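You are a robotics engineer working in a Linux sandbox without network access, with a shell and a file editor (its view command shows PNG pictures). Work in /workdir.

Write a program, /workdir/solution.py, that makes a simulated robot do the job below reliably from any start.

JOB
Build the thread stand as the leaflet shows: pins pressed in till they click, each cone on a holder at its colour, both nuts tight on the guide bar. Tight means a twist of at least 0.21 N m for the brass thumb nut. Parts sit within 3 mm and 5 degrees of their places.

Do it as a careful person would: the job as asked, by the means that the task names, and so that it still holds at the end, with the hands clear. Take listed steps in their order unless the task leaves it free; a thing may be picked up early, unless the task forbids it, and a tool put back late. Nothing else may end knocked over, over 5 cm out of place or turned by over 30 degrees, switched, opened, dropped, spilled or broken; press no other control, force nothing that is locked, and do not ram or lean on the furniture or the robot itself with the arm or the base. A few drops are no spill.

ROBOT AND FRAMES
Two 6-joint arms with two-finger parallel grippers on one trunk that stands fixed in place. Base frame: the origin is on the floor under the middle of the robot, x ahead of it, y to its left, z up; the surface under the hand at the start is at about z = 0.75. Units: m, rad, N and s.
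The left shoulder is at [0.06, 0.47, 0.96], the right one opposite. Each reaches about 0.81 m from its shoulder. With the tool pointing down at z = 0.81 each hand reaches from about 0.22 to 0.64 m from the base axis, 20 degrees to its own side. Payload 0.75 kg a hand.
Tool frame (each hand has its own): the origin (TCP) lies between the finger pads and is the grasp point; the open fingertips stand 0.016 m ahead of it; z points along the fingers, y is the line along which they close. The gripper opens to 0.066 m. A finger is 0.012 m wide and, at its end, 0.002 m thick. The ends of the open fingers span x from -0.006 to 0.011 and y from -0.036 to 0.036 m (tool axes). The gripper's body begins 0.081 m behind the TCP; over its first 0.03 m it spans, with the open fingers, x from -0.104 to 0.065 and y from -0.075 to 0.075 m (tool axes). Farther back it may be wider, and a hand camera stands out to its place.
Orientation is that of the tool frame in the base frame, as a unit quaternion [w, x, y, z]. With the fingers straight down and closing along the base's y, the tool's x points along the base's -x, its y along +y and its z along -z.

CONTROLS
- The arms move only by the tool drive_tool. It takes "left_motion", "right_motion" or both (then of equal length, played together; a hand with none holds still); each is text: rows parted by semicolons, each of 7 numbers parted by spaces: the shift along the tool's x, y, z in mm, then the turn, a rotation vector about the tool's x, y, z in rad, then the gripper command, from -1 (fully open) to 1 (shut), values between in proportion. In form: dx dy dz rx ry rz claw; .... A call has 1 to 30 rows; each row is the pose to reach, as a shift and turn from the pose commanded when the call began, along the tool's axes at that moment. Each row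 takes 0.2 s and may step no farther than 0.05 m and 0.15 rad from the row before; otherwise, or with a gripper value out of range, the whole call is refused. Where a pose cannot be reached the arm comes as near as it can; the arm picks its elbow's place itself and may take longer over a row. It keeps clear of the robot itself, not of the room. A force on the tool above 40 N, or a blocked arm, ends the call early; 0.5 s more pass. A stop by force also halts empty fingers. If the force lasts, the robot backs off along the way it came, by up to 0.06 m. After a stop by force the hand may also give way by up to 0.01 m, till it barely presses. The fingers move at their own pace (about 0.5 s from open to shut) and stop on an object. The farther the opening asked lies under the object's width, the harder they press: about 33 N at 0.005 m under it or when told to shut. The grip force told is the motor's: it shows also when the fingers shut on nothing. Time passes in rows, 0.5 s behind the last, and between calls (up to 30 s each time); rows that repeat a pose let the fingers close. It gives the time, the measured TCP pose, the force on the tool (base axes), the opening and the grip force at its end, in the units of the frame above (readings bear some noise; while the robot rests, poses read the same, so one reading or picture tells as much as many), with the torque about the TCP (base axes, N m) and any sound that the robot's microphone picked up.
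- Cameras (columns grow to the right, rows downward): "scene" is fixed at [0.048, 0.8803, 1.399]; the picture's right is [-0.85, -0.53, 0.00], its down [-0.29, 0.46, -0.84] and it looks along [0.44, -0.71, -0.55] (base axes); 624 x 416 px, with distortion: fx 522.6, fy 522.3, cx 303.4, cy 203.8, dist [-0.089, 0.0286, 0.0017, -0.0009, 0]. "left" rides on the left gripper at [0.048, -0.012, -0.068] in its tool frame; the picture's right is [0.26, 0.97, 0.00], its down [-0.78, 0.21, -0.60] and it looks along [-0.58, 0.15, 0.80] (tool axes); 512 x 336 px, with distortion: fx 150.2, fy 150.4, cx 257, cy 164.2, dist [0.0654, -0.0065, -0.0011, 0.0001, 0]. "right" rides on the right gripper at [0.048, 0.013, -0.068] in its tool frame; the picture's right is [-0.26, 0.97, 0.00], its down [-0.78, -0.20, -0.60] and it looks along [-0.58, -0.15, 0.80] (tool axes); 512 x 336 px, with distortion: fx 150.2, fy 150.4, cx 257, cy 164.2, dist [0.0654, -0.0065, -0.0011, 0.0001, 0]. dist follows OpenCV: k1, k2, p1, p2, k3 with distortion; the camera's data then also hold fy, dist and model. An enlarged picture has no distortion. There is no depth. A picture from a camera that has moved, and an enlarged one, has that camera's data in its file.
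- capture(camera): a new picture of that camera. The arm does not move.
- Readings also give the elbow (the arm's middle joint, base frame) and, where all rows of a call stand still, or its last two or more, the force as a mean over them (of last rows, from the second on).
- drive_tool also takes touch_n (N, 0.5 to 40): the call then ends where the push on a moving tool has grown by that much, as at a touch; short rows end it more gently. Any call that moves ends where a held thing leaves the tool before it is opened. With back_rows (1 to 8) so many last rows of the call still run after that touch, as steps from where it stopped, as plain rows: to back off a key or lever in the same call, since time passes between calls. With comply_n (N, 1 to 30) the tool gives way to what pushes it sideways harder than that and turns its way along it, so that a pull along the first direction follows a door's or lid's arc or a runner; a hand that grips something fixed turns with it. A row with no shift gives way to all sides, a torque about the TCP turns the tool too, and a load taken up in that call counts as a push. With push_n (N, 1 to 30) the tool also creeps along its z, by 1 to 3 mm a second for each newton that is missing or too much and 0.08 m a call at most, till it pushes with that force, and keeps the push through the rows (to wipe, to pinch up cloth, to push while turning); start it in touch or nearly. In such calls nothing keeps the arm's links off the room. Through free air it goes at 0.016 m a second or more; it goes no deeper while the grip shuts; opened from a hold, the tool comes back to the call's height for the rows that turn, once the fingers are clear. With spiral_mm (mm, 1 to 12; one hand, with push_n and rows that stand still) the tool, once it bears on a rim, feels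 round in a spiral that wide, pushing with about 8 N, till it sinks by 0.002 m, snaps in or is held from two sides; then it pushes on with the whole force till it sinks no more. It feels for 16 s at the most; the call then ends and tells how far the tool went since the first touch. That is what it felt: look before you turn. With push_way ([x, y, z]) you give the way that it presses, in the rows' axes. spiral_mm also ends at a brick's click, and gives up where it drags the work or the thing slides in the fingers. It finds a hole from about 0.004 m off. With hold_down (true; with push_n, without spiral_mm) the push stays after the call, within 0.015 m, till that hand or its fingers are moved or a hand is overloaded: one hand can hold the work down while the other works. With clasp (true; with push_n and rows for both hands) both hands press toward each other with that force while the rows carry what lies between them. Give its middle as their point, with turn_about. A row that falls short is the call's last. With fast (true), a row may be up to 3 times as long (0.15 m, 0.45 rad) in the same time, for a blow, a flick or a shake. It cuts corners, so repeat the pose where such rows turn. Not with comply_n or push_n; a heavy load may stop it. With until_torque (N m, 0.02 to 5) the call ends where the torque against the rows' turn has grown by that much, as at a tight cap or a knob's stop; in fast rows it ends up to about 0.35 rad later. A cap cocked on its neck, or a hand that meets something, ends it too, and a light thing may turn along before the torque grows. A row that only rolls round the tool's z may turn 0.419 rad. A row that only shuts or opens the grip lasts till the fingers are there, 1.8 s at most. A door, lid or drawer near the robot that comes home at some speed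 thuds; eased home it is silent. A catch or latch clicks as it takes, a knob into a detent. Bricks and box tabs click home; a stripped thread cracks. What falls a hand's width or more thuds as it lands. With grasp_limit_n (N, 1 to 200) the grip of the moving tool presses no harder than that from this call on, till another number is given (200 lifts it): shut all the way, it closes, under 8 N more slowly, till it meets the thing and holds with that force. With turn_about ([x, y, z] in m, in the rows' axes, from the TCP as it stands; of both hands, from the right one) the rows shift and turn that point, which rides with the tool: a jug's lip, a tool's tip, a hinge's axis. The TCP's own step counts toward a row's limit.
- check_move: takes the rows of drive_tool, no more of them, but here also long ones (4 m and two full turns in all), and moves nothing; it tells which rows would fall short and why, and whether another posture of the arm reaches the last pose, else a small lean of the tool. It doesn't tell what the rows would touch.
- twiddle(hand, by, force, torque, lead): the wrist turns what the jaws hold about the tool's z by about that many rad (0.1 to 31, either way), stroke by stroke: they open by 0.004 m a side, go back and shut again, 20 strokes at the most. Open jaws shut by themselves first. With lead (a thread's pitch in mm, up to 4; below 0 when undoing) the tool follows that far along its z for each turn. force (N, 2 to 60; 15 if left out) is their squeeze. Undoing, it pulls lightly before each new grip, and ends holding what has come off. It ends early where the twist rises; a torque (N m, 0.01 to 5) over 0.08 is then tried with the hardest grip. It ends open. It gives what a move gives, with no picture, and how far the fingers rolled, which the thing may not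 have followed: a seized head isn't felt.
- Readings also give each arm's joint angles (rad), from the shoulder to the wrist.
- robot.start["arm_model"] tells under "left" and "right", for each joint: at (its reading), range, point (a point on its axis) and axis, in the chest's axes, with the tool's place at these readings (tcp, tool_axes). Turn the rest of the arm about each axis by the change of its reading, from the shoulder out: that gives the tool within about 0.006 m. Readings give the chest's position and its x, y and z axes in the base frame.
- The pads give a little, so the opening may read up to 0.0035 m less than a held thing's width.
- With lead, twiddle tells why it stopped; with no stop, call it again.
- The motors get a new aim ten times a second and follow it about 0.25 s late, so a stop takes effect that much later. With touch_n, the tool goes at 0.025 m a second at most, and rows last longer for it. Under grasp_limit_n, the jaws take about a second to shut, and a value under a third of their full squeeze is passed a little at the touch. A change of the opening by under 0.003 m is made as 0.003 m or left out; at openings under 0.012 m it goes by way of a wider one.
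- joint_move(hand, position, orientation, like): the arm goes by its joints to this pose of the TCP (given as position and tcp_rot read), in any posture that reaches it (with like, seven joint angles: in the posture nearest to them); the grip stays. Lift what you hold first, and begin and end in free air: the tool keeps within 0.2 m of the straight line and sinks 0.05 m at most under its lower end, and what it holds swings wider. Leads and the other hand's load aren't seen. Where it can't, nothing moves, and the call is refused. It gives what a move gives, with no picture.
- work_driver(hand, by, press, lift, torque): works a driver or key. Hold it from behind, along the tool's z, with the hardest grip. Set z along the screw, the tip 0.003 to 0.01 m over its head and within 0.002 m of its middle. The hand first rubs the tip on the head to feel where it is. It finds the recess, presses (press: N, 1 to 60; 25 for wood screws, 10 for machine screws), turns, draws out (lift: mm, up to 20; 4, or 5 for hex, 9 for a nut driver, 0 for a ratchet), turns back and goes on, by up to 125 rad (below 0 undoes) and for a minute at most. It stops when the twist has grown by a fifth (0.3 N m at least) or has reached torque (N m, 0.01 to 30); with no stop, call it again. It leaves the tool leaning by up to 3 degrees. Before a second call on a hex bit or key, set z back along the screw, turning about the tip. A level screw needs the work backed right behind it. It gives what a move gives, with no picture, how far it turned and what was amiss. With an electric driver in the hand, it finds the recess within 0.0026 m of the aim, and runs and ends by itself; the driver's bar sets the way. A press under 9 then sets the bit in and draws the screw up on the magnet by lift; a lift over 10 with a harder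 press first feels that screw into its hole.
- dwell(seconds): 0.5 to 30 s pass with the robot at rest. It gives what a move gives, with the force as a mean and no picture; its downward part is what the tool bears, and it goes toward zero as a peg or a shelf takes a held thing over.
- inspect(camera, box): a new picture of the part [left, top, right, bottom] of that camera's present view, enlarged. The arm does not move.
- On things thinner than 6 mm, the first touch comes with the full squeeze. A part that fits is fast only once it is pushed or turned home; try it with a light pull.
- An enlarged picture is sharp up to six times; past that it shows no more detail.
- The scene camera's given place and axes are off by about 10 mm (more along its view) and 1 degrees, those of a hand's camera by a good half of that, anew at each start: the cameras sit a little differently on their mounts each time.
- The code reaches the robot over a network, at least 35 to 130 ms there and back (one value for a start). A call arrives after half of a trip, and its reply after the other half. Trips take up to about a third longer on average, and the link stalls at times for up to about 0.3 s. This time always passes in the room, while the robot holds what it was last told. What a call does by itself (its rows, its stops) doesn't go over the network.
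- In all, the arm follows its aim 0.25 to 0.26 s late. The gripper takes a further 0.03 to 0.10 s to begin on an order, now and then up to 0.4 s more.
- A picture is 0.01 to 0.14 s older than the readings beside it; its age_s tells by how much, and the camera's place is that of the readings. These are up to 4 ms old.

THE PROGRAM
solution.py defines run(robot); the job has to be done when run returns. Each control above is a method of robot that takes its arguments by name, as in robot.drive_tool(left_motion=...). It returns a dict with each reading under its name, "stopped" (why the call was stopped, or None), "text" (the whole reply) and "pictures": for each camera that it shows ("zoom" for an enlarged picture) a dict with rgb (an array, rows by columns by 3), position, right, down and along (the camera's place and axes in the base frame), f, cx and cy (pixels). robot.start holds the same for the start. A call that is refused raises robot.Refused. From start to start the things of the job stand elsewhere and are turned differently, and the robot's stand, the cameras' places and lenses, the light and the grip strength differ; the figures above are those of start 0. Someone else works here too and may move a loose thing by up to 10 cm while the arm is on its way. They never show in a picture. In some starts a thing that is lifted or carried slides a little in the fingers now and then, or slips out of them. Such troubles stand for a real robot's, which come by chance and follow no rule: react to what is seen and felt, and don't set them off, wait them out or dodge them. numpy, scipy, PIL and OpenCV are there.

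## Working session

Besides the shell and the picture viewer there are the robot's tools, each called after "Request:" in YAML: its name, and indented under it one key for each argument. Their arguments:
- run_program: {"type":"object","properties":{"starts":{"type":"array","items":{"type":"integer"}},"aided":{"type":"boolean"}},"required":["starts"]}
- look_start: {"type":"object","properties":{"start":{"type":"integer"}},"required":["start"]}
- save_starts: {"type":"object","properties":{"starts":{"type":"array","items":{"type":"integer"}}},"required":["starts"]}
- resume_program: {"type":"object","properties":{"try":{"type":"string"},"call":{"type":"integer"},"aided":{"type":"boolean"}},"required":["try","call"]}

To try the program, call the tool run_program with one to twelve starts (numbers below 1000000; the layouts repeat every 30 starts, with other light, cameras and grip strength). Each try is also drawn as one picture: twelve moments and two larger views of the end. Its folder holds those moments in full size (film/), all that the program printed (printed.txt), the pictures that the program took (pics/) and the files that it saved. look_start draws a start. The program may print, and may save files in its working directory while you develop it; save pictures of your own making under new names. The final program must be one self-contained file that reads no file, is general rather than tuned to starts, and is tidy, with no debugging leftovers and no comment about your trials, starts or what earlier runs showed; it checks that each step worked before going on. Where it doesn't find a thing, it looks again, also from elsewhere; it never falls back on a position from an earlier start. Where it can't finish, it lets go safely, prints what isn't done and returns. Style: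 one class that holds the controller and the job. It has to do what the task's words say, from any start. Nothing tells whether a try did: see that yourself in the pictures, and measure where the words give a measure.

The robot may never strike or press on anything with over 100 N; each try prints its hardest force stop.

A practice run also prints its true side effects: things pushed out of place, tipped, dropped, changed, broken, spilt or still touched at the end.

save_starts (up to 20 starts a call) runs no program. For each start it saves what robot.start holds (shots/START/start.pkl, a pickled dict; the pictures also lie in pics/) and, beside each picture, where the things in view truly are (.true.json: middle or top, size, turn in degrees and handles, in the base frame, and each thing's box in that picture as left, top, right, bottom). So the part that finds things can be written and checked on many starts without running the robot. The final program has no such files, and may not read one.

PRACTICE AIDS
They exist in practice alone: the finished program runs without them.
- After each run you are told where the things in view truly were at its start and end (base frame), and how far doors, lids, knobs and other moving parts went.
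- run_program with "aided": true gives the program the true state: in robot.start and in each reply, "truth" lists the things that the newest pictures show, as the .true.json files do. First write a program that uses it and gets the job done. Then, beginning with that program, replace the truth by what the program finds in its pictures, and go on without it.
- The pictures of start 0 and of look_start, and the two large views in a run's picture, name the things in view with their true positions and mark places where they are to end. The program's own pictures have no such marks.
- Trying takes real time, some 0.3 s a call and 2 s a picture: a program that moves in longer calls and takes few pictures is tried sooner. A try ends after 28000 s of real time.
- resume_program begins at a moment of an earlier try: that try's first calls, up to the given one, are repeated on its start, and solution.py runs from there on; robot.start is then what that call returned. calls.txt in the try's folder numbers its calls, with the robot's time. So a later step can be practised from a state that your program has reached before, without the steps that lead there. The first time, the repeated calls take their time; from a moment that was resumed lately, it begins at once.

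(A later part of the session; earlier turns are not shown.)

```bash
cd /workdir && cat src/d_handle.py src/f_job.py
```

```text
    # ---------------------------------------------------------------- close looks

    def close_view(self, arm, part, guess, margin, span=(0, 1)):
        """A picture of the span of a part's height, as large as it can be."""
        shape = SHAPES[part.kind]
        edge, _ = usable_edges(self.lens(arm), shape, guess, self.balls([part]))
        level = apply(inverse(guess), edge[:, :3])[:, 2] / shape.height
        points = edge[(level > span[0] - 0.01) & (level < span[1] + 0.01), :3]
        return self.zoom(arm, points, margin) if len(points) > 8 else self.view(arm)

    def locate(self, arm, part, spread):
        """Measures where a part lies that is believed to be within about spread of its known pose."""
        view, loose = self.close_view(arm, part, part.pose, 0.004 + 2 * spread), part.kind in ("holder", "cone")
        frame, sink = pose(place=middle_of(part.kind, part.pose)), min(spread, 0.004 if loose else 0.002)
        fits = [fit_shape([view], SHAPES[part.kind], part.pose, frame, (spread, spread, sink, tilt, tilt, tilt + 0.01),
                          self.balls([part])) for tilt in (0.01, 0.1)[:1 + loose]]
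        fit = fits[-1] if fits[-1].share > fits[0].share + 0.05 else fits[0]
        if fit.share < KINDS[part.kind].sure:
            self.lose(part)
            raise Setback(f"a {part.kind} is not where it was")
        part.pose = fit.pose

    def look_in_hand(self, arm, views=None):
        """Measures how the held part lies between the fingers, and returns its pose."""
        part, tool = arm.held, self.tool(arm)
        guess, play, best = tool @ arm.in_hand, KINDS[part.kind].play, None
        views = views or [self.close_view(arm, part, guess, 0.008, (0, 0.6 if part.kind == "mast" else 1))]
        for slide, turn in ((1, 1), (1 if part.kind == "mast" else 4, 4)):
            spread = (0.0015 * slide, 0.0007, 0.0015 * slide, play, turn * max(1.5 * play, 0.03), play)
            fit = fit_shape(views, SHAPES[part.kind], guess, tool, spread, self.balls())
            if best is None or fit.share > best.share + 0.06:
                best = fit
            if best.share > 0.75:
                break
        if best.share > 0.45:
            arm.in_hand = inverse(tool) @ best.pose
        return tool @ arm.in_hand

    def screens(self, arm):
        """The balls that hide things from a hand's camera."""
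        if arm.held is None:
            return self.balls()
        return np.vstack([self.balls(), moved_balls(self.tool(arm) @ arm.in_hand, BALLS[arm.held.kind])])

    def see_base(self, arm, near):
        """Takes the base to be where this camera sees it now, and returns the view."""
        view = self.view(arm)
        for doubt in (1, 2.5):
            fit = fit_base(view, flattened(self.base), pose(place=near),
                           doubt * np.array([0.003, 0.003, 0.002, 0.012, 0.012, 0.02]),
                           (10 * doubt, 6 * doubt, 4, 2, 2), self.screens(arm))
            if fit.count > 8 and fit.share > 0.5:
                self.set_base(fit.pose)
                return view
            if fit.tried < 20:
                return view
        self.base_lost = True
        raise Setback("the base is not where it was")

    def see_foot(self, arm, mouth):
        """Measures the held part's foot and the base round a mouth in one close picture."""
        spot, foot = apply(self.base, mouth), self.tool(arm) @ arm.in_hand
        view = self.zoom(arm, np.array([spot, *apply(foot, [(0, 0, 0), (0, 0, 0.04)])]), 0.018)
        self.look_in_hand(arm, [self.view(arm), view] if arm.held.kind == "mast" else [view])
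        fit = fit_base(view, self.base, pose(place=spot), (0.001, 0.001, 0, 0, 0, 0.005), (8, 4, 3), self.screens(arm))
        if fit.count > 5:
            self.set_base(fit.pose)
        return view

    def see_stud(self, arm, tip):
        """Where a stud's tip truly is, in the base's frame."""
        guess = self.base @ pose(place=tip)
        view = self.zoom(arm, apply(guess, [(0, 0, 0), (0, 0, -0.012)]), 0.014)
        held = moved_balls(self.tool(arm) @ arm.in_hand, BALLS["nut"])
        fit = fit_shape([view], SHAPES["stud"], guess, guess, (0.002, 0.002, 0.0003, 0.003, 0.003, 0), held)
        return apply(inverse(self.base), fit.pose[:3, 3]) if fit.share > 0.5 else tip

    # ---------------------------------------------------------------- taking and letting go

    def settle(self, arm, target, within=0.001, tries=2):
        """Moves to a pose, and again if it is not there."""
        for _ in range(tries):
            if np.linalg.norm((self.tool(arm) - target)[:3, 3] * [1, 1, 0.6]) > within:
                self.move(arm, target, step=0.015)

    def hover(self, arm, target, z):
        """A pose at the height z from which the camera sees what is to be taken at target."""
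        back = 0.6 * (z - target[2, 3]) * target[:3, 2] * [1, 1, 0] / target[2, 2]
        return self.raised(arm, shifted(target, back), z)

    def take(self, part, leg):
        """Grasps a part as planned for a leg of its way, and lifts it free."""
        arm, grasp = leg.arm, leg.grasp
        kind, planned, balls = KINDS[part.kind], part.pose, moved_balls(part.pose, BALLS[part.kind])
        low = max((balls[:, 2] + balls[:, 3]).max() + 0.035, (planned @ grasp)[2, 3] + 0.05)
        arm.opening = kind.opening
        self.travel(arm, self.hover(arm, planned @ grasp, max(low, SAFE_HEIGHT + 0.018)))
        self.review(self.view(arm) if part.seat is None else self.see_base(arm, planned[:3, 3]))
        self.locate(arm, part, 0.005)
        if low < SAFE_HEIGHT:
            self.move(arm, self.hover(arm, part.pose @ grasp, low))
            self.locate(arm, part, 0.002)
        if np.abs(to_twist(inverse(planned) @ part.pose) / [1, 1, 1, 12, 12, 12]).max() > 0.016:
            part.pose = settled(part.kind, part.pose)
            raise Setback(f"a {part.kind} lies otherwise than it seemed")
        target = part.pose @ grasp
        self.move(arm, self.hover(arm, target, (low + target[2, 3]) / 2), target, step=0.02)
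        self.settle(arm, target)
        before = self.tool(arm)
        self.grip(arm, 0)
        if not self.grips(arm, part.kind):
            raise Setback(f"the fingers have missed a {part.kind}")
        rise = kind.rise if part.seat is None else kind.depth + 0.014
        arm.held, part.seat = part, None
        arm.in_hand = shifted(inverse(leg.square), apply(inverse(before), target[:3, 3]) * [1, 0, 1])
        self.move(arm, shifted(self.tool(arm), UP * rise), step=0.012)
        self.look_in_hand(arm)

    def holding(self, arm, place, above=0.0):
        """The tool's pose that puts the held part at a place, or so far above it."""
        return shifted(place, UP * above) @ inverse(arm.in_hand)

    def let_go(self, arm, opening, rise):
        """Eases off, opens the fingers and draws them up."""
        self.move(arm, self.tool(arm))
        if arm.held is not None:
            arm.held.pose, arm.held = self.tool(arm) @ arm.in_hand, None
        self.grip(arm, opening)
        self.move(arm, self.hover(arm, self.tool(arm), self.tool(arm)[2, 3] + rise), step=0.02)

    def set_down(self, arm, place):
        """Puts the held part on the table."""
        part = arm.held
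        self.travel(arm, self.holding(arm, place, 0.03))
        self.look_in_hand(arm)
        self.move(arm, self.holding(arm, place, 0.005), self.holding(arm, place, -0.002), step=0.008)
        self.let_go(arm, KINDS[part.kind].opening, 0.06)
        part.pose = settled(part.kind, shifted(place, (part.pose - place)[:3, 3] * [1, 1, 0]))
        self.locate(arm, part, 0.003)
        part.pose = settled(part.kind, part.pose)

    # ---------------------------------------------------------------- starting parts into their seats

    def peck(self, arm, target, depth):
        """Lifts the tool a little, brings it over target and lowers it lightly. Returns how far it sank."""
        here, heights = self.tool(arm), np.arange(0.005, -depth - 1e-4, -0.001)
        path = [shifted(here, UP * (target[2, 3] + 0.004 - here[2, 3]))] + [shifted(target, UP * z) for z in heights]
        self.follow(arm, path, pushes=np.r_[np.zeros(len(path) - 2), 1, 2])
        return target[2, 3] - self.tool(arm)[2, 3]

    def feel_down(self, arm, depth):
        """Lowers the tool a little at a time until it bears on something."""
        start, before = self.tool(arm), 0
        for z in np.arange(0.004, depth, 0.004):
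            self.follow(arm, [shifted(start, -UP * (z - 0.002)), shifted(start, -UP * z)])
            sunk = (start - self.tool(arm))[2, 3]
            if z - sunk > 0.003 and sunk - before < 0.002 and z > 0.005:
                return
            before = sunk
        raise Setback(f"the {arm.held.kind} meets nothing where it should")

    def enter_pin(self, arm, seat):
        """Pecks at a hole with the held pin, seeing each time by how much it has missed."""
        mouth = shifted(seat, UP * KINDS["pin"].depth)
        self.travel(arm, self.holding(arm, self.base @ mouth, 0.014))
        self.see_base(arm, apply(self.base, mouth[:3, 3]))
        self.see_foot(arm, mouth[:3, 3])
        self.move(arm, self.holding(arm, self.base @ mouth, 0.007))
        self.see_foot(arm, mouth[:3, 3])
        lead = np.zeros(3)
        for attempt in range(14):
            scatter = self.random.normal(size=3) * [1, 1, 0] * 0.0001 * max(attempt - 3, 0)
            self.peck(arm, shifted(self.holding(arm, self.base @ mouth), lead + scatter), 0.003)
            eye = self.see_foot(arm, mouth[:3, 3]).pose[:3, 3]
            foot, spot = apply(self.tool(arm), arm.in_hand[:3, 3]), apply(self.base, mouth[:3, 3])
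            if foot[2] < spot[2] - 0.0014 and np.linalg.norm((foot - spot)[:2]) < 0.0025:
                return
            lead -= 0.5 * (eye + (foot - eye) * (spot[2] - eye[2]) / (foot[2] - eye[2]) - spot - scatter)
        raise Setback("a pin does not find its hole")

    def enter_over(self, arm, seat):
        """Starts the held holder or cone over a pin, or the held nut over a stud."""
        kind = arm.held.kind
        tip = shifted(seat, UP * KINDS[kind].depth)
        self.travel(arm, self.holding(arm, self.base @ tip, 0.034 if kind == "nut" else 0.014))
        self.see_base(arm, apply(self.base, tip[:3, 3]))
        self.look_in_hand(arm)
        if kind == "nut":
            tip[:3, 3] = self.see_stud(arm, tip[:3, 3])
        self.move(arm, self.holding(arm, self.base @ tip, 0.006), step=0.015)
        for attempt in range(12):
            scatter = self.random.normal(size=3) * [1, 1, 0] * min(0.0004 * attempt, 0.0018)
            self.peck(arm, shifted(self.holding(arm, self.base @ tip), scatter), 0.006)
            if (self.look_in_hand(arm) - self.base @ tip)[2, 3] < -0.003:
                return
        raise Setback(f"a {kind} does not go on")

    def enter_mast(self, arm, seat):
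        """Dips one corner of the held mast into a socket, draws it to the walls, and rights the mast."""
        mouth = seat[:3, 3] + UP * KINDS["mast"].depth
        towards = np.sign(apply(inverse(self.base @ pose(place=mouth)), arm.points[1])) * [1, 1, 0]

        def leaning(degrees, short, z):
            rot = rotation(np.cross(UP, towards) * np.radians(degrees))
            foot = mouth + towards * (0.0073 - short / 1000) + UP * z / 1000 - rot @ (towards * 0.007)
            return self.holding(arm, self.base @ pose(rot @ seat[:3, :3], foot))

        def sunk(degrees):
            return leaning(degrees, 0, 0)[2, 3] - self.tool(arm)[2, 3]

        self.travel(arm, leaning(0, 7, 16))
        self.see_base(arm, apply(self.base, mouth))
        for _ in range(4):
            self.see_foot(arm, mouth)
            self.move(arm, leaning(0, 7, 9))
            self.feel_down(arm, 0.03)
            arm.in_hand = arm.in_hand @ pose(place=UP * (leaning(0, 7, 0) - self.tool(arm))[2, 3])
            self.move(arm, leaning(0, 7, 8), leaning(7, 10, 8))
            self.see_foot(arm, mouth)
            self.move(arm, leaning(7, 10, 6))
            self.follow(arm, [leaning(7, 2.5 + 2 * z, z) for z in (3.5, 3, 2.5, 2)])
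            self.see_foot(arm, mouth)
            self.follow(arm, [leaning(7, max(2.5 + 2 * z, -2.4), z) for z in (*np.arange(1, -2.6, -0.5), -3.5, -4.5, -5.5, -6)])
            self.see_foot(arm, mouth)
            if sunk(7) > 0.0012:
                self.follow(arm, [leaning(7 * (1 - t), 2 * t - 1.7, -6 - 6 * t) for t in np.linspace(0.1, 1, 10)])
                if sunk(0) > 0.007:
                    return
            self.move(arm, shifted(self.tool(arm), UP * 0.02), leaning(0, 7, 16))
        raise Setback("a mast does not go into its socket")

    def enter_bar(self, arm, seat):
        """Pecks with the held bar until each of its holes is on a stud."""
        tips, on = SEATS["nut"] + UP * KINDS["nut"].depth, np.zeros(2, bool)

        def lying(ends):
            along = unit(ends[1] - ends[0])
            across = unit(np.cross(UP, along))
            rot = np.c_[along, across, np.cross(along, across)] @ seat[:3, :3]
            return self.holding(arm, self.base @ pose(rot, ends.mean(0)))

        self.travel(arm, lying(tips + UP * 0.015))
        self.see_base(arm, apply(self.base, tips.mean(0)))
        self.look_in_hand(arm)
        for attempt in range(40):
            spots = tips + self.random.normal(size=(2, 3)) * [1, 1, 0] * min(0.0002 * attempt, 0.0012) * ~on[:, None]
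            spots[:, 0] = tips[:, 0] + (spots - tips)[:, 0].sum() / np.sqrt(2 - on.sum())
            path = [lying(spots + UP * np.where(on, -8, z)[:, None] / 1000) for z in (5, 5, 4, 3, 2, 1, -1, -3, -5)]
            self.follow(arm, [shifted(path[0], (self.tool(arm) - path[0])[:3, 3] * [1, 1, 0])] + path)
            ends = apply(inverse(self.base) @ self.look_in_hand(arm) @ pose(seat[:3, :3].T), SOCKETS * [1, 0, 0])
            on = (ends - tips)[:, 2] < -0.0025
            if on.all():
                return
        raise Setback("the bar does not go on the studs")

    # ---------------------------------------------------------------- bringing parts home

    def lower(self, arm, seat):
        """Slides the held part down to its seat."""
        if arm.held.kind == "cone":
            self.move(arm, self.holding(arm, self.base @ seat, 0.012), step=0.012)
            self.see_base(arm, apply(self.base, seat[:3, 3]))
            self.look_in_hand(arm)
            self.settle(arm, self.holding(arm, self.base @ seat, 0.004), 0.0008, 3)
        for beyond in (0.003, 0.008):
            self.move(arm, self.holding(arm, self.base @ seat, -beyond), step=0.008)
            if (self.tool(arm) - self.holding(arm, self.base @ seat))[2, 3] < 0.001 + beyond / 2:
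                return
        raise Setback(f"a {arm.held.kind} sticks above its seat")

    def push_pin(self, arm, seat):
        """Pushes the held pin into its hole as hard as the grip bears. Returns whether it clicked."""
        clicks, start = self.clicks, self.tool(arm)
        end = shifted(start, UP * (self.holding(arm, self.base @ seat) - start)[2, 3])
        self.follow(arm, [blend(start, end, min(t / 6, 1)) for t in range(1, 10)], pushes=np.linspace(2, 14, 9))
        return self.clicks > clicks

    def upright_hand(self, part, spot, gap, leans):
        """The arm and the turn of its hand that best bring the fingers down on a spot of a part."""
        turns = list(product(np.arange(24) * np.pi / 12, np.radians(leans)))
        tools, costs = np.array([pose(hand_rotation(*turn), spot) for turn in turns]), []
        for arm in self.arms.values():
            change = [np.linalg.norm(rotvec(inverse(self.tool(arm)) @ tool)) for tool in tools]
            costs.append(self.tool_costs(arm, tools, gap, self.balls([part]), 0.035) + 0.3 * np.array(change)
                         + (np.array(turns)[:, 1] / 0.2) ** 2 + arm.parked)
        hand, turn = np.unravel_index(np.argmin(costs), np.shape(costs))
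        if np.isinf(costs[hand][turn]):
            raise Unfinished(f"a {part.kind} is out of reach")
        return self.arms[HANDS[hand]], tools[turn, :3, :3]

    def press_pin(self, part):
        """Presses a pin home with the tips of the shut fingers."""
        height = UP * SHAPES["pin"].height
        arm, rot = self.upright_hand(part, apply(part.pose, height) + UP * 0.016, 0, (0, 10, 20, 30))
        tip = rot @ [np.clip(-20 * rot[2, 0], -1, 1) * 0.005, 0, 0.016]
        clicks, arm.opening, far = self.clicks, 0, arm.parked
        self.travel(arm, pose(rot, apply(part.pose, height) - tip + UP * 0.022))
        if far:
            self.see_base(arm, part.pose[:3, 3])
        self.locate(arm, part, 0.003)
        touch = pose(rot, apply(part.pose, height) - tip)
        self.move(arm, shifted(touch, UP * 0.004), step=0.01)
        self.settle(arm, shifted(touch, UP * 0.004), 0.0015)
        for low, high in ((0, 22), (24, 34)):
            if self.clicks == clicks:
                self.follow(arm, [shifted(touch, -UP * 0.003)] * 7, pushes=np.linspace(low, high, 7))
        self.move(arm, shifted(touch, UP * 0.003), shifted(touch, UP * 0.03), step=0.015)
        part.done = self.clicks > clicks
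        if part.done:
            part.pose = self.seat_stop("pin", part.seat).pose

    def twist_tight(self, arm):
        """Turns the gripped nut on in small steps. Returns whether the twist came to TIGHT."""
        self.grip(arm, 0)
        for step in range(14):
            self.roll(arm, 0.045)
            twist = self.reading[arm.hand + "_moment"][2]
            if twist > TIGHT or (step > 3 and twist < 0.07):
                break
        return twist > TIGHT

    def tighten(self, part):
        """Spins a nut down its stud with a light grip, stroke by stroke, and twists it tight."""
        seat, opening = SEATS["nut"][part.seat], 0.038
        arm, rot = self.upright_hand(part, apply(self.base, seat + UP * 0.025), opening, (0,))
        arm.opening, tight = opening, False
        self.travel(arm, pose(rot, part.pose[:3, 3] + UP * 0.055))
        self.see_base(arm, part.pose[:3, 3])
        self.locate(arm, part, 0.003)
        for _ in range(16):
            self.roll(arm, -2.7 - self.wound(arm))
            self.locate(arm, part, 0.002)
            above = apply(inverse(self.base), part.pose[:3, 3])[2] - seat[2]
            if tight:
                part.done = above < 0.0025
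                break
            upright = hand_rotation(tool_angles(self.tool(arm))[0])
            self.settle(arm, pose(upright, part.pose[:3, 3] + UP * 0.0225), 0.0013)
            self.grip(arm, 0, force=7)
            if self.roll(arm, 4.9, until_torque=0.06) or above < 0.0015:
                tight = self.twist_tight(arm)
            self.grip(arm, opening)
        self.move(arm, shifted(self.tool(arm), UP * 0.04))
        self.roll(arm, -self.wound(arm))
        if not part.done:
            raise Setback("a nut does not come tight on the bar")

    # ---------------------------------------------------------------- the job

    def recover(self):
        """After a setback: notes what the fingers have lost, and lifts the hands clear."""
        for arm in self.arms.values():
            if arm.held is not None and not self.grips(arm, arm.held.kind):
                self.lose(arm.held, self.tool(arm)[:3, 3])
                arm.held = None
            if arm.parked:
                continue
            if arm.held is None:
                self.grip(arm, min(self.gap(arm) + 0.02, OPEN))
            with suppress(Setback):
                self.move(arm, self.raised(arm, self.tool(arm), min(self.tool(arm)[2, 3] + 0.08, 1.06)), step=0.015)

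    def put_away(self, arm):
        """Puts what a hand holds down on a bare spot of the table."""
        room = np.minimum(self.table_room(), 0.06) - 0.05 * np.linalg.norm(GRID - (0.4, 0.25 * arm.side), axis=2)
        place = flat_pose(*GRID.reshape(-1, 2)[room.argmax()], heading(self.tool(arm) @ arm.in_hand))
        self.set_down(arm, place)

    def mount(self, arm, seat, index, final):
        """Puts the held part into a seat, to stay there if final."""
        part = arm.held
        enter = {"pin": self.enter_pin, "mast": self.enter_mast, "bar": self.enter_bar}.get(part.kind, self.enter_over)
        enter(arm, seat)
        clicked = part.kind == "pin" and final and self.push_pin(arm, seat)
        if part.kind not in ("pin", "nut"):
            self.lower(arm, seat)
        self.let_go(arm, KINDS[part.kind].opening, 0.042 if part.kind != "mast" else 0.095)
        part.seat, part.done = index, clicked
        if part.kind in ("pin", "nut"):
            part.pose = self.base @ shifted(seat, UP * (0 if clicked else 0.006))
        else:
            part.pose = self.base @ seat
            part.done = self.sits_well(arm, part, seat) and final

    def sits_well(self, arm, part, seat):
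        """Looks whether a part that has been let go sits in its seat."""
        self.see_base(arm, part.pose[:3, 3])
        self.locate(arm, part, 0.002)
        off = inverse(self.base @ seat) @ part.pose
        return np.linalg.norm(off[:2, 3]) < 0.0025 + 0.002 * (part.kind != "cone") and off[2, 3] < 0.004 and tilt_of(off) < 0.06

    def next_part(self, kind, index):
        """The part that is easiest to bring to a seat."""
        parts = [part for part in self.parts if part.kind == kind and not part.done
                 and (kind != "cone" or part.colour == THREADS[index])]
        put = self.grasp_costs(parts[0], self.seat_stop(kind, index)).min(2)

        def ease(part):
            take = self.grasp_costs(part, SimpleNamespace(pose=part.pose, seat=None)).min(2)
            return part.seat != index, part.seat is None, min((take + put).min(), 20 + take.min())

        return min(parts, key=ease)

    def advance(self, kind, index):
        """Does the next thing towards filling a seat."""
        part = self.next_part(kind, index)
        if kind == "pin" and part.seat == index:
            return self.press_pin(part)
        if kind == "nut" and part.seat == index:
            return self.tighten(part)
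        leg = self.plan_leg(part, self.seat_stop(kind, index))
        if leg is None:
            if kind in ("holder", "cone") and part.seat is None:
                self.lose(part)
            raise Setback(f"a {kind} is out of reach")
        seat = inverse(self.base) @ leg.pose
        self.take(part, leg)
        for tries_left in (2, 1, 0):
            try:
                if leg.seat is None:
                    return self.set_down(leg.arm, leg.pose)
                return self.mount(leg.arm, seat, leg.seat, leg.seat == index)
            except Setback:
                self.recover()
                if leg.arm.held is None:
                    return
                if not tries_left:
                    self.put_away(leg.arm)

    def fill(self, kind, index):
        """Fills one seat, putting right what goes wrong on the way."""
        for _ in range(12):
            try:
                if self.base_lost:
                    self.find_base()
                self.find_lost()
                self.advance(kind, index)
            except Setback:
                self.recover()
            if any(part.done and part.kind == kind and part.seat == index for part in self.parts):
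                return
        raise Unfinished(f"a {kind} could not be fitted")

    def build(self):
        self.survey()
        self.place_base()
        for kind, seats in SEATS.items():
            side = 1 if kind in ("holder", "cone") else -1
            for index in np.argsort(side * apply(self.base, seats)[:, 1]):
                self.fill(kind, index)
        for arm in self.arms.values():
            self.park(arm)
```

```bash
cd /workdir && cat src/d0_survey.py src/e_base.py src/a4_maps.py
```

```text
    # ---------------------------------------------------------------- finding the base, and calibrating on it

    def set_base(self, place):
        """Takes the base, with all that sits on it, to be at a place."""
        for part in self.parts:
            if part.seat is not None:
                part.pose = place @ inverse(self.base) @ part.pose
        self.base = place

    def sight_base(self, view, moved=False):
        """Looks for the base in a view, and fits the arms' errors to all the views that showed it."""
        yaws = np.radians(np.arange(0, 360, 6))
        if self.base is not None and not moved:
            yaws = heading(self.base) + np.radians(np.arange(-9, 10, 3))
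        score, guess = match_flat([view], BASE_PATCHES, TABLE + PLATE[2], yaws)
        balls = self.balls(["base"])
        fit = fit_base(view, guess, guess, (0.006, 0.006, 0.012, 0.05, 0.05, 0.05), (8, 6, 4, 3, 2, 2), balls)
        if score < 1.0 or fit.count < 80 or fit.share < 0.65:
            return False
        if self.base is None or moved or np.linalg.norm((guess - self.stations[-1])[:2, 3]) > 0.06:
            self.stations.append(guess)
        self.sightings.append((view, fit, len(self.stations) - 1))
        plate = apply(fit.pose, box_edge((0, 0.005, PLATE[2]), (0.1, 0.035), (9, 3))[:, :3])
        plate = plate[unhidden(view, plate, balls)]
        if len(plate) > 18:
            view.arm.white = np.percentile(sample(view.rgb, project(view, plate)), 70, axis=0)
        self.calibrate()
        return True

    def calibrate(self):
        """Fits the joints' offsets, the cameras' mounts and the places where the base has stood."""
        arms = list(self.arms.values())
        spread = np.tile([0.02, 0.02, 0.02, 0.05, 0.05, 0.05, 0.005, 0.005, 0.005, 0.008, 0.008, 0.008], 2)

        def misses(x):
            errors, stations = dict(zip(HANDS, x[:24].reshape(2, 2, 6))), x[24:].reshape(-1, 3)
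            found = [x[:24] / spread]
            for view, fit, station in self.sightings:
                camera = self.camera(view.arm, view.angles, *errors[view.arm.hand])
                pixels = project(view, apply(flat_pose(*stations[station]), fit.points), camera)
                found.append(0.3 * ((pixels - fit.pixels) * fit.normals).sum(1))
            return np.concatenate(found)

        start = [np.r_[arm.offsets, arm.mount] for arm in arms] + [[*at[:2, 3], heading(at)] for at in self.stations]
        fit = least_squares(misses, np.concatenate(start), x_scale=0.001, loss="soft_l1", f_scale=2, max_nfev=12)
        for arm, errors in zip(arms, fit.x[:24].reshape(2, 2, 6)):
            arm.offsets, arm.mount = errors
        self.stations = [flat_pose(*row) for row in fit.x[24:].reshape(-1, 3)]
        self.set_base(self.stations[-1])

    def look_at(self, arm, spot, turn, pitch, z):
        """A view from the height z that shows a spot of the table clear of the fingers."""
        spot = np.array([*spot[:2], TABLE])
        towards = spot - arm.points[1]
        rot = hand_rotation(np.arctan2(towards[1], towards[0]) + turn * arm.side, pitch)
        sight, eye = rot @ [-0.15, 0, 1], rot @ arm.nominal_mount[:3, 3]
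        tool = pose(rot, spot + sight * (z + eye[2] - spot[2]) / sight[2] - eye)
        wrist = apply(tool, (0, 0, -HAND_LENGTH)) - arm.points[1]
        reach, limit = np.linalg.norm(wrist[:2]), np.sqrt(0.56 ** 2 - wrist[2] ** 2)
        tool = shifted(tool, unit(wrist * [1, 1, 0]) * (np.clip(reach, 0.2, limit) - reach))
        tool = shifted(tool, (max(0.26 - tool[0, 3], 0), 0, 0))
        while self.clearance(arm, tool[None], OPEN, self.balls())[0] < 0.025 and tool[2, 3] < 1.15:
            tool = self.raised(arm, tool, tool[2, 3] + 0.02)
        self.travel(arm, tool)
        return self.view(arm)

    def renewed(self, views):
        """The views with their poses and colours as now calibrated."""
        return [self.view_of(view.arm, view.picture, view.angles, view.gap) for view in views]

    def look_round(self):
        """Looks over the table with each camera from several sides, and calibrates on the base."""
        views, self.fixtures = [], [slab(pose(), (0, -800), (900, 800, 965))]
        outlooks = ((0.6, 0.3, 1.06), (-0.7, 0.5, 1.01), (-0.2, 0.1, 1.01), (1.3, 0.25, 1.01), (0.2, 0.65, 1.03),
                    (-1.2, 0.2, 1.03), (0.9, 0.55, 1.06), (0.0, 0.35, 1.1))
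        for arm in self.arms.values():
            self.park(arm)
        for arm in self.arms.values():
            views.append(self.view(arm))
            seen = 0
            for outlook in outlooks:
                if seen < 5:
                    views.append(self.look_at(arm, (0.45, 0) if self.base is None else self.base[:2, 3], *outlook))
                    seen += self.sight_base(views[-1])
            if seen < 3:
                raise Unfinished(f"the {arm.hand} camera does not show the base")
            for x, y, turn in ((0.33, 0.3, 1.9), (0.5, 0.36, 0.4), (0.32, 0.3, -0.8))[arm.hand == "right":]:
                views.append(self.look_at(arm, (x, y * arm.side), turn, 0.1, 1.04))
        self.fixtures = []
        return self.renewed(views)

    # ---------------------------------------------------------------- finding everything else

    def survey(self):
        """Finds the base, the bare table, the leaflet and all the parts."""
        views = self.look_round()
        cells = level_grid(TABLE)
        cloth = colour_at(views, "cloth", cells)
        self.free = (np.nan_to_num(cloth) > 0.7).sum(0) >= np.maximum(2, 0.35 * np.isfinite(cloth).sum(0))
        self.free = ndimage.binary_opening(self.free, iterations=2)
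        from_base = box_distance(apply(inverse(self.base), cells), -PLATE, PLATE)
        self.free |= ndimage.binary_closing(self.free | (from_base < 0.004), iterations=4) & (from_base < 0.04)
        hull = cv2.convexHull(np.argwhere(self.free)[:, ::-1].astype(np.int32))
        self.zone = cv2.fillConvexPoly(np.zeros(self.free.shape, np.uint8), hull, 1) > 0

        score, leaflet = match_flat(views, LEAFLET_PATCHES, TABLE, np.radians(np.arange(-30, 31, 2)))
        if score > 1.2:
            self.fixtures.append(slab(leaflet @ pose(rotation([0, np.pi / 6, 0])), (0, -215), (60, 215, 300)))
            behind = apply(inverse(leaflet), cells)
            self.zone &= (behind[..., 0] < 0.02) | (np.abs(behind[..., 1]) > 0.22)

        _, board = match_flat(views, BOARD_PATCHES, TABLE + 0.008, np.radians(np.arange(0, 360, 6)))
        score, board = match_flat(views, BOARD_PATCHES, TABLE + 0.008, heading(board) + np.radians(np.arange(-4, 5)))
        if score < 0.8:
            raise Unfinished("the board with the pins is not to be seen")
        self.fixtures += [slab(board, (-155, -23), (153, 137, 8)), slab(board, (-150, 92), (22, 121, 20)),
                          slab(board, (45, 91), (150, 121, 43))]
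        for kind, spots in DELIVERED.items():
            for spot in spots:
                self.add_part(kind, "yellow" if kind == "nut" else "grey", board @ pose(place=np.array(spot) / 1000))

        zone = self.zone & (slab_distance(self.slabs(), level_grid(TABLE + 0.007)) > 0)
        by_cones = np.zeros_like(zone)
        for colour in THREADS:
            found = self.find(views, "cone", colour, zone)
            self.add_part("cone", colour, found[0] if found else None)
            for place in found:
                by_cones |= np.linalg.norm(GRID - place[:2, 3], axis=2) < 0.27
        found = self.find(views, "holder", "grey", zone & by_cones, len(HOLES))
        for place in found + [None] * (len(HOLES) - len(found)):
            self.add_part("holder", "grey", place)
        self.find_lost()

    def add_part(self, kind, colour, place):
        self.parts.append(SimpleNamespace(kind=kind, colour=colour, pose=place, last_seen=None, seat=None, done=False))

    def find(self, views, kind, colour, zone, count=1):
        """The poses of up to count parts of a kind and colour that the views show in a zone."""
        shape, tried, fits = SHAPES[kind], [], []
        known = [middle_of(part.kind, part.pose) for part in self.parts if part.pose is not None]
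        for score, place in search_part(views, kind, colour, zone):
            middle = middle_of(kind, place)
            sure = [middle_of(kind, other) for _, share, other in fits if share > 0.8]
            if len(tried) == 4 + 4 * count or len(sure) == count:
                break
            if any(np.linalg.norm(middle - other) < 0.03 and axis @ place[:3, 2] > 0.75 for other, axis in tried):
                continue
            if any(np.linalg.norm(middle - other) < 0.025 for other in known + sure):
                continue
            tried.append((middle, place[:3, 2]))
            near = [view for view in views if unhidden(view, apply(place, BALLS[kind][:, :3]), ()).all()]
            near = sorted(near, key=lambda view: np.linalg.norm(view.pose[:3, 3] - middle))[:3]
            for tilt in (0.02, 0.12)[int(abs(place[2, 2]) < 0.9):]:
                fit = fit_shape(near, shape, place, pose(place=middle), (0.006, 0.006, 0.004, tilt, tilt, tilt))
                share = fit.share
                if 0.5 < share < 0.8:
                    share = np.mean([fit_shape([view], shape, fit.pose, pose(place=middle), [0.0015] * 3 + [0.01] * 3).share
                                     for view in near])
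                if share > (0.6 if kind == "cone" else 0.72):
                    fits.append((share + 0.3 * score - 0.5 * tilt, share, settled(kind, fit.pose)))
                if share > 0.8:
                    break
        found = []
        for _, _, place in sorted(fits, key=lambda fit: -fit[0]):
            if all(np.linalg.norm(middle_of(kind, place) - other) > 0.025 for other in known):
                found.append(place)
                known.append(middle_of(kind, place))
        return found[:count]

    def lose(self, part, near=None):
        part.last_seen = middle_of(part.kind, part.pose) if near is None else near
        part.pose, part.seat, part.done = None, None, False

    def find_lost(self):
        """Looks for each part whose place is not known, first round where it was, then over the whole table."""
        for part in self.parts:
            if part.pose is not None:
                continue
            spots = [(0.35, 0.3), (0.52, 0.5), (0.55, 0.2), (0.3, 0.52), (0.35, 0.0), (0.52, -0.1), (0.35, -0.35)]
            rounds = [(spot, self.zone) for spot in spots]
            if part.last_seen is not None:
                spot = part.last_seen[:2]
                rounds[:0] = [(spot, self.zone & (np.linalg.norm(GRID - spot, axis=2) < far)) for far in (0.14, 0.25)]
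            for k, (spot, zone) in enumerate(rounds):
                arm = self.arms[HANDS[int(spot[1] < 0)]]
                self.grip(arm, OPEN)
                views = [self.look_at(arm, spot, turn + 0.3 * (k % 3), 0.1, 0.98 + 0.03 * (k % 2)) for turn in (1.0, -1.0)]
                found = self.find(views, part.kind, part.colour, zone)
                if found:
                    part.pose = found[0]
                    break
            else:
                raise Unfinished(f"a {part.kind} is not to be found")

    def review(self, view):
        """Makes sure that the loose holders and cones that a view should show are still there."""
        for part in self.parts:
            if part.kind in ("holder", "cone") and part.seat is None and part.pose is not None and not self.is_held(part):
                spine = apply(part.pose, UP * SHAPES[part.kind].height * np.linspace(0.15, 0.75, 5)[:, None])
                if unhidden(view, spine, self.balls([part])).all() and np.linalg.norm(spine[2] - view.pose[:3, 3]) < 0.4:
                    if sum(colour_at([view], colour, spine).mean() for colour in (part.colour, "white")) < 0.3:
                        self.lose(part)
                        raise Setback(f"a {part.kind} has been moved")

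    # ---------------------------------------------------------------- moving the base within easy reach

    def strain(self, places):
        """How hard the arms have to stretch to build on the base at each of some places (x, y, yaw)."""
        holes, sockets = spots_on(places, HOLES), spots_on(places, SOCKETS)

        def reaching(spots, easy, width):
            near = (np.maximum(0.255 - spots[..., 0], 0) / 0.02) ** 2
            return [near + (np.maximum(np.linalg.norm(spots - arm.points[1, :2], axis=-1) - easy, 0) / width) ** 2
                    for arm in self.arms.values()]

        total = reaching(sockets.mean(1), 0.53, 0.035)[1]
        for spots, easy, width in ((holes, 0.58, 0.04), (sockets, 0.57, 0.03)):
            left, right = reaching(spots, easy, width)
            total += np.minimum(right, 3 + (left + right).min(1, keepdims=True) + left).sum(1)
        left, right = reaching(holes, 0.57, 0.04)
        total += 2 * np.minimum(left, 1.5 + right).sum(1)
        left, right = reaching(sockets, 0.49, 0.02)
        return total + np.minimum(right, 1 + left).sum(1)

    def best_station(self):
        """The best place for the base that it can be drawn to over the bare table."""
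        here, room = np.array([*self.base[:2, 3], heading(self.base)]), self.table_room(["base"])
        outline = box_edge((0, 0, 0), PLATE, (12, 6), margin=0)[:, :3]

        def least_room(places):
            cells = (spots_on(places, outline) - GRID[0, 0]) / CELL
            return ndimage.map_coordinates(room, np.moveaxis(cells, -1, 0), order=1).min(1) - CELL / 2

        places = np.array([here, *product(np.arange(0.26, 0.47, 0.01), np.arange(-0.16, 0.22, 0.01),
                                          here[2] + np.radians(np.arange(-90, 91, 7.5)))])
        cost = self.strain(places) + 1.5 * (places - here)[:, 2] ** 2 + 3 * np.linalg.norm((places - here)[:, :2], axis=1)
        cost[1:] += (1 if len(self.stations) == 1 else 3) + (np.maximum(0.022 - least_room(places[1:]), 0) / 0.008) ** 2
        cost[1:][spots_on(places[1:], outline)[..., 0].min(1) < 0.19] = np.inf
        for t in np.linspace(0.1, 1, 10):
            wanted = min(least_room(here[None])[0] - 0.003 + 0.012 * t, 0.008)
            cost[1:][least_room(here + t * (places[1:] - here)) < wanted] = np.inf
        for k in np.argsort(cost)[:300:4]:
            holds = None if k == 0 else self.socket_holds(flat_pose(*places[k]))
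            if k == 0 or holds is not None:
                return flat_pose(*places[k]), holds
        return self.base, None

    def socket_holds(self, goal):
        """For each arm a hold on a socket that serves all the way of the base to goal, or None."""
        grasps, effort = GRASPS["socket"]
        balls, kind, options = self.balls(["base"]), KINDS["socket"], []
        for arm, socket in product(self.arms.values(), SOCKETS):
            holds = pose(place=socket) @ grasps.reshape(-1, 4, 4)
            way = np.array([blend(self.base, goal, t) @ holds for t in np.linspace(0, 1, 5)])
            cost = self.tool_costs(arm, way.reshape(-1, 4, 4), kind.opening, balls, kind.rise).reshape(5, -1).max(0)
            pull = apply(goal, socket) - apply(self.base, socket)
            cost += np.repeat(effort, kind.spins) + 20 * np.abs(np.cross(way[2, :, :3, 1], pull)[:, 2])
            options.append((cost.min(), holds[cost.argmin()]))
        pair = min(options[::3], options[1:3], key=lambda pair: pair[0][0] + pair[1][0])
        return [hold for _, hold in pair] if pair[0][0] + pair[1][0] < 16 else None

    def drag_base(self, goal, holds):
        """Draws the base over the table by both sockets."""
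        arms, kind = list(self.arms.values()), KINDS["socket"]
        for arm, hold in zip(arms, holds):
            arm.opening = kind.opening
            self.travel(arm, self.hover(arm, self.base @ hold, SAFE_HEIGHT + 0.018), alone=arm is arms[0])
            self.review(self.see_base(arm, apply(self.base, hold[:3, 3])))
            self.move(arm, self.hover(arm, self.base @ hold, TABLE + 0.085), self.base @ hold, step=0.02)
            self.grip(arm, 0)
            if not self.grips(arm, "socket"):
                raise Setback("the fingers have missed a socket of the base")
        way = self.line(flattened(self.base), shifted(goal, 0.005 * unit((goal - flattened(self.base))[:3, 3])), 0.012)
        self.play(arms, [self.lead(arm, [place @ hold for place in way]) for arm, hold in zip(arms, holds)])
        self.set_base(goal)
        for arm in arms:
            self.let_go(arm, kind.opening, 0.08)

    def find_base(self):
        """Finds the base anew with both cameras."""
        moved = True
        for arm in reversed(self.arms.values()):
            seen = 0
            for outlook in ((0.3, 0.25, 0.94), (-0.7, 0.45, 0.92), (1.2, 0.2, 1.0), (-0.2, 0.1, 1.04), (0.6, 0.5, 1.08)):
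                if seen < 2 and self.sight_base(self.look_at(arm, self.base[:2, 3], *outlook), moved):
                    seen, moved = seen + 1, False
        if moved:
            raise Unfinished("the base is not to be found")
        self.base_lost = False

    def place_base(self):
        """Brings the base to where both arms can build on it."""
        for _ in range(3):
            goal, holds = self.best_station()
            if holds is None:
                return
            try:
                self.drag_base(goal, holds)
            except Setback:
                self.recover()
            self.find_base()


# -------------------------------------------------------------------- colours, and the table from above

# Log ratios of red and of blue to green, against white.
TINTS = {"red": (1.05, 0.06), "yellow": (0.12, -0.95), "green": (-0.8, -0.45), "blue": (-0.44, 0.6),
         "cloth": (0.17, 0.56), "wood": (0.16, -0.27), "grey": (-0.02, 0.03)}
THREADS = ("red", "yellow", "green", "blue")

CELL = 0.004
GRID = np.stack(np.meshgrid(np.arange(0.1, 0.8, CELL), np.arange(-0.76, 0.76, CELL), indexing="ij"), -1)

# What flat things look like from above: colour, weight, middle and half sizes of a patch in mm.
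BASE_PATCHES = [("white", 4.5, 0, 0, 155, 67), ("white", -4, 0, 0, 171, 83)]
BASE_PATCHES += [(colour, 0.5, *mark[:2] * 1000, 20, 7) for colour, mark in zip(THREADS, MARKS)]
BOARD_PATCHES = [("wood", 5.2, -1, 57, 154, 80), ("wood", -5, -1, 57, 170, 96), ("grey", 0.5, 0, 0, 150, 12)]
LEAFLET_PATCHES = [("white", 1, 30, 0, 30, 210), ("grey", 0.8, 30, 0, 30, 210), ("cloth", -1, 30, 0, 30, 210),
                   ("white", -1, -12, 0, 12, 210), ("cloth", 0.5, -12, 0, 12, 210), ("cloth", 0.4, 15, -235, 15, 20)]

# Where the parts on the right-hand board are delivered, in mm in the board's frame.
DELIVERED = {"pin": [(x, 106, 10) for x in (-131, -86, -41, 4)], "mast": [(65, 106, 8), (129, 106, 8)],
             "bar": [(0, 0, 18)], "nut": [(-45, 53, 8), (15, 53, 8)]}

# The tilts from upright, in degrees, at which a part may rest.
RESTS = {"cone": (0, 96.7, 53), "holder": (0, 110, 180), "nut": (0, 90, 180), "pin": (90,), "mast": (0, 90)}


def tint(rgb):
    level = np.log(rgb + 6)
    return level[..., [0, 2]] - level[..., [1]]


def colour_mask(view, name):
    """The pixels of a view that have one of the TINTS, or are white."""
    if not hasattr(view, "colours"):
        smooth = cv2.GaussianBlur(view.rgb, (0, 0), 0.8)
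        apart = cdist((tint(smooth) - tint(view.white)).reshape(-1, 2), list(TINTS.values()))
        names = np.array([*TINTS, "white"])
        nearest = apart.argmin(1).reshape(smooth.shape[:2])
        nearest[(names[nearest] == "grey") & (smooth.mean(2) > 0.68 * view.white.mean())] = len(TINTS)
        view.colours = {name: (nearest == k).astype(np.float32) for k, name in enumerate(names)}
    return view.colours[name]


def colour_at(views, name, points):
    """For each view and point: how far the point shows a colour, nan where it is not seen."""
    flat, shares = points.reshape(-1, 3), []
    for view in views:
        seen, share = unhidden(view, flat, ()), np.full(len(flat), np.nan)
        share[seen] = ndimage.map_coordinates(colour_mask(view, name), project(view, flat[seen])[:, ::-1].T, order=1)
        shares.append(share.reshape(points.shape[:-1]))
    return np.array(shares)


def seen_mean(shares, axis=0, unseen=0.0):
    count = np.isfinite(shares).sum(axis)
    return np.where(count > 0, np.nansum(shares, axis) / np.maximum(count, 1), unseen)


def level_grid(z):
    return np.dstack([GRID, np.full(GRID.shape[:2], z)])


def match_flat(views, patches, z, yaws):
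    """Where a flat thing at the level z matches the views best: the score, and its pose on the table."""
    maps = {name: seen_mean(colour_at(views, name, level_grid(z))).astype(np.float32)
            for name in {patch[0] for patch in patches}}
    half = max(int((np.hypot(abs(x) + dx, abs(y) + dy)) / 1000 / CELL) for _, _, x, y, dx, dy in patches) + 1
    window = (np.indices((2 * half + 1,) * 2).transpose(1, 2, 0) - half) * CELL * 1000
    best = -np.inf, None
    for yaw in yaws:
        local, kernels = window @ rotation(UP * yaw)[:2, :2], dict.fromkeys(maps, 0)
        for name, weight, *box in patches:
            cover = np.clip((box[2:] - np.abs(local - box[:2])) / (CELL * 1000) + 0.5, 0, 1).prod(2)
            kernels[name] = kernels[name] + weight * cover / cover.sum()
        score = sum(cv2.filter2D(maps[name], -1, kernels[name].astype(np.float32), borderType=cv2.BORDER_CONSTANT)
                    for name in maps)
        if score.max() > best[0]:
            best = score.max(), flat_pose(*GRID.reshape(-1, 2)[score.argmax()], yaw)
    return best


def resting(kind, tilt, yaw, middle=(0, 0), level=TABLE):
    """The pose of a part on a level, with its top tilted towards yaw and its middle over a point."""
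    shape, rot = SHAPES[kind], rotation(UP * yaw) @ rotation([0, np.radians(tilt), 0])
    return pose(rot, [*(middle - rot[:2, 2] * shape.height / 2), level - (shape.grid @ rot[2]).min()])


def middle_of(kind, place):
    return apply(place, UP * SHAPES[kind].height / 2)


def outline_scores(views, kind, colour, middles, axes):
    """How well a colour fills the outline of a part, and no more, for each of its middles and axes."""
    shape = SHAPES[kind]
    z = np.linspace(0.15, 0.85, 4) * shape.height
    radius, spine = np.interp(z, shape.z, shape.half_x)[:, None], axes[:, None] * (z - shape.height / 2)[:, None]
    total, weights = 0, 0.5
    for view in views:
        sight = middles - view.pose[:3, 3]
        side = unit(np.cross(axes, sight))[:, None]
        along, facing = np.cross(unit(sight), side[:, 0])[:, None], np.abs((unit(sight) * axes).sum(1))[:, None, None]
        ends = [[-1], [1]] * (axes[:, None] * shape.height / 2 + along * (facing * radius[[0, -1]] + 0.007))
        points = [spine + side * offset for offset in (0.65 * radius, -0.65 * radius, radius + 0.007, -radius - 0.007)]
        shares = colour_at([view], colour, middles[:, None] + np.hstack([*points, ends]))[0]
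        weight = np.isfinite(shares).mean(1) ** 4 * (0.35 / np.linalg.norm(sight, axis=1)) ** 2
        total = total + weight * (seen_mean(shares[:, :8], 1) - seen_mean(shares[:, 8:], 1))
        weights = weights + weight
    return total / weights


def search_part(views, kind, colour, zone):
    """Scores and poses at which a part may rest within a zone of the GRID, the best first."""
    middles, places = [], []
    for tilt in RESTS[kind]:
        turns = [resting(kind, tilt, yaw, level=TABLE + 0.004) for yaw in np.arange(16 if tilt % 180 else 1) * np.pi / 8]
        spots = level_grid(middle_of(kind, turns[0])[2])[zone & (np.indices(zone.shape).sum(0) % 2 == 0)]
        shares = seen_mean(colour_at(views, colour, spots))
        for spot in spots[np.argsort(-shares)[:min((shares > 0.4).sum(), 2000 if len(turns) == 1 else 250)]]:
            middles += [spot] * len(turns)
            places += [shifted(turn, spot * [1, 1, 0]) for turn in turns]
    if not places:
        return []
    scores = outline_scores(views, kind, colour, np.array(middles), np.array(places)[:, :3, 2])
    return [(scores[k], places[k]) for k in np.argsort(-scores) if scores[k] > 0.2]


def settled(kind, place):
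    """A fitted pose without the turns that the part's shape or its rest on a level leaves no room for."""
    axis = place[:3, 2]
    if tilt_of(place) < 0.05:
        return flat_pose(*place[:2, 3], heading(place) if KINDS[kind].spins < 24 else 0, place[2, 3])
    if KINDS[kind].spins < 24:
        return place
    return pose(rotation(UP * np.arctan2(axis[1], axis[0])) @ rotation([0, tilt_of(place), 0]), place[:3, 3])
```

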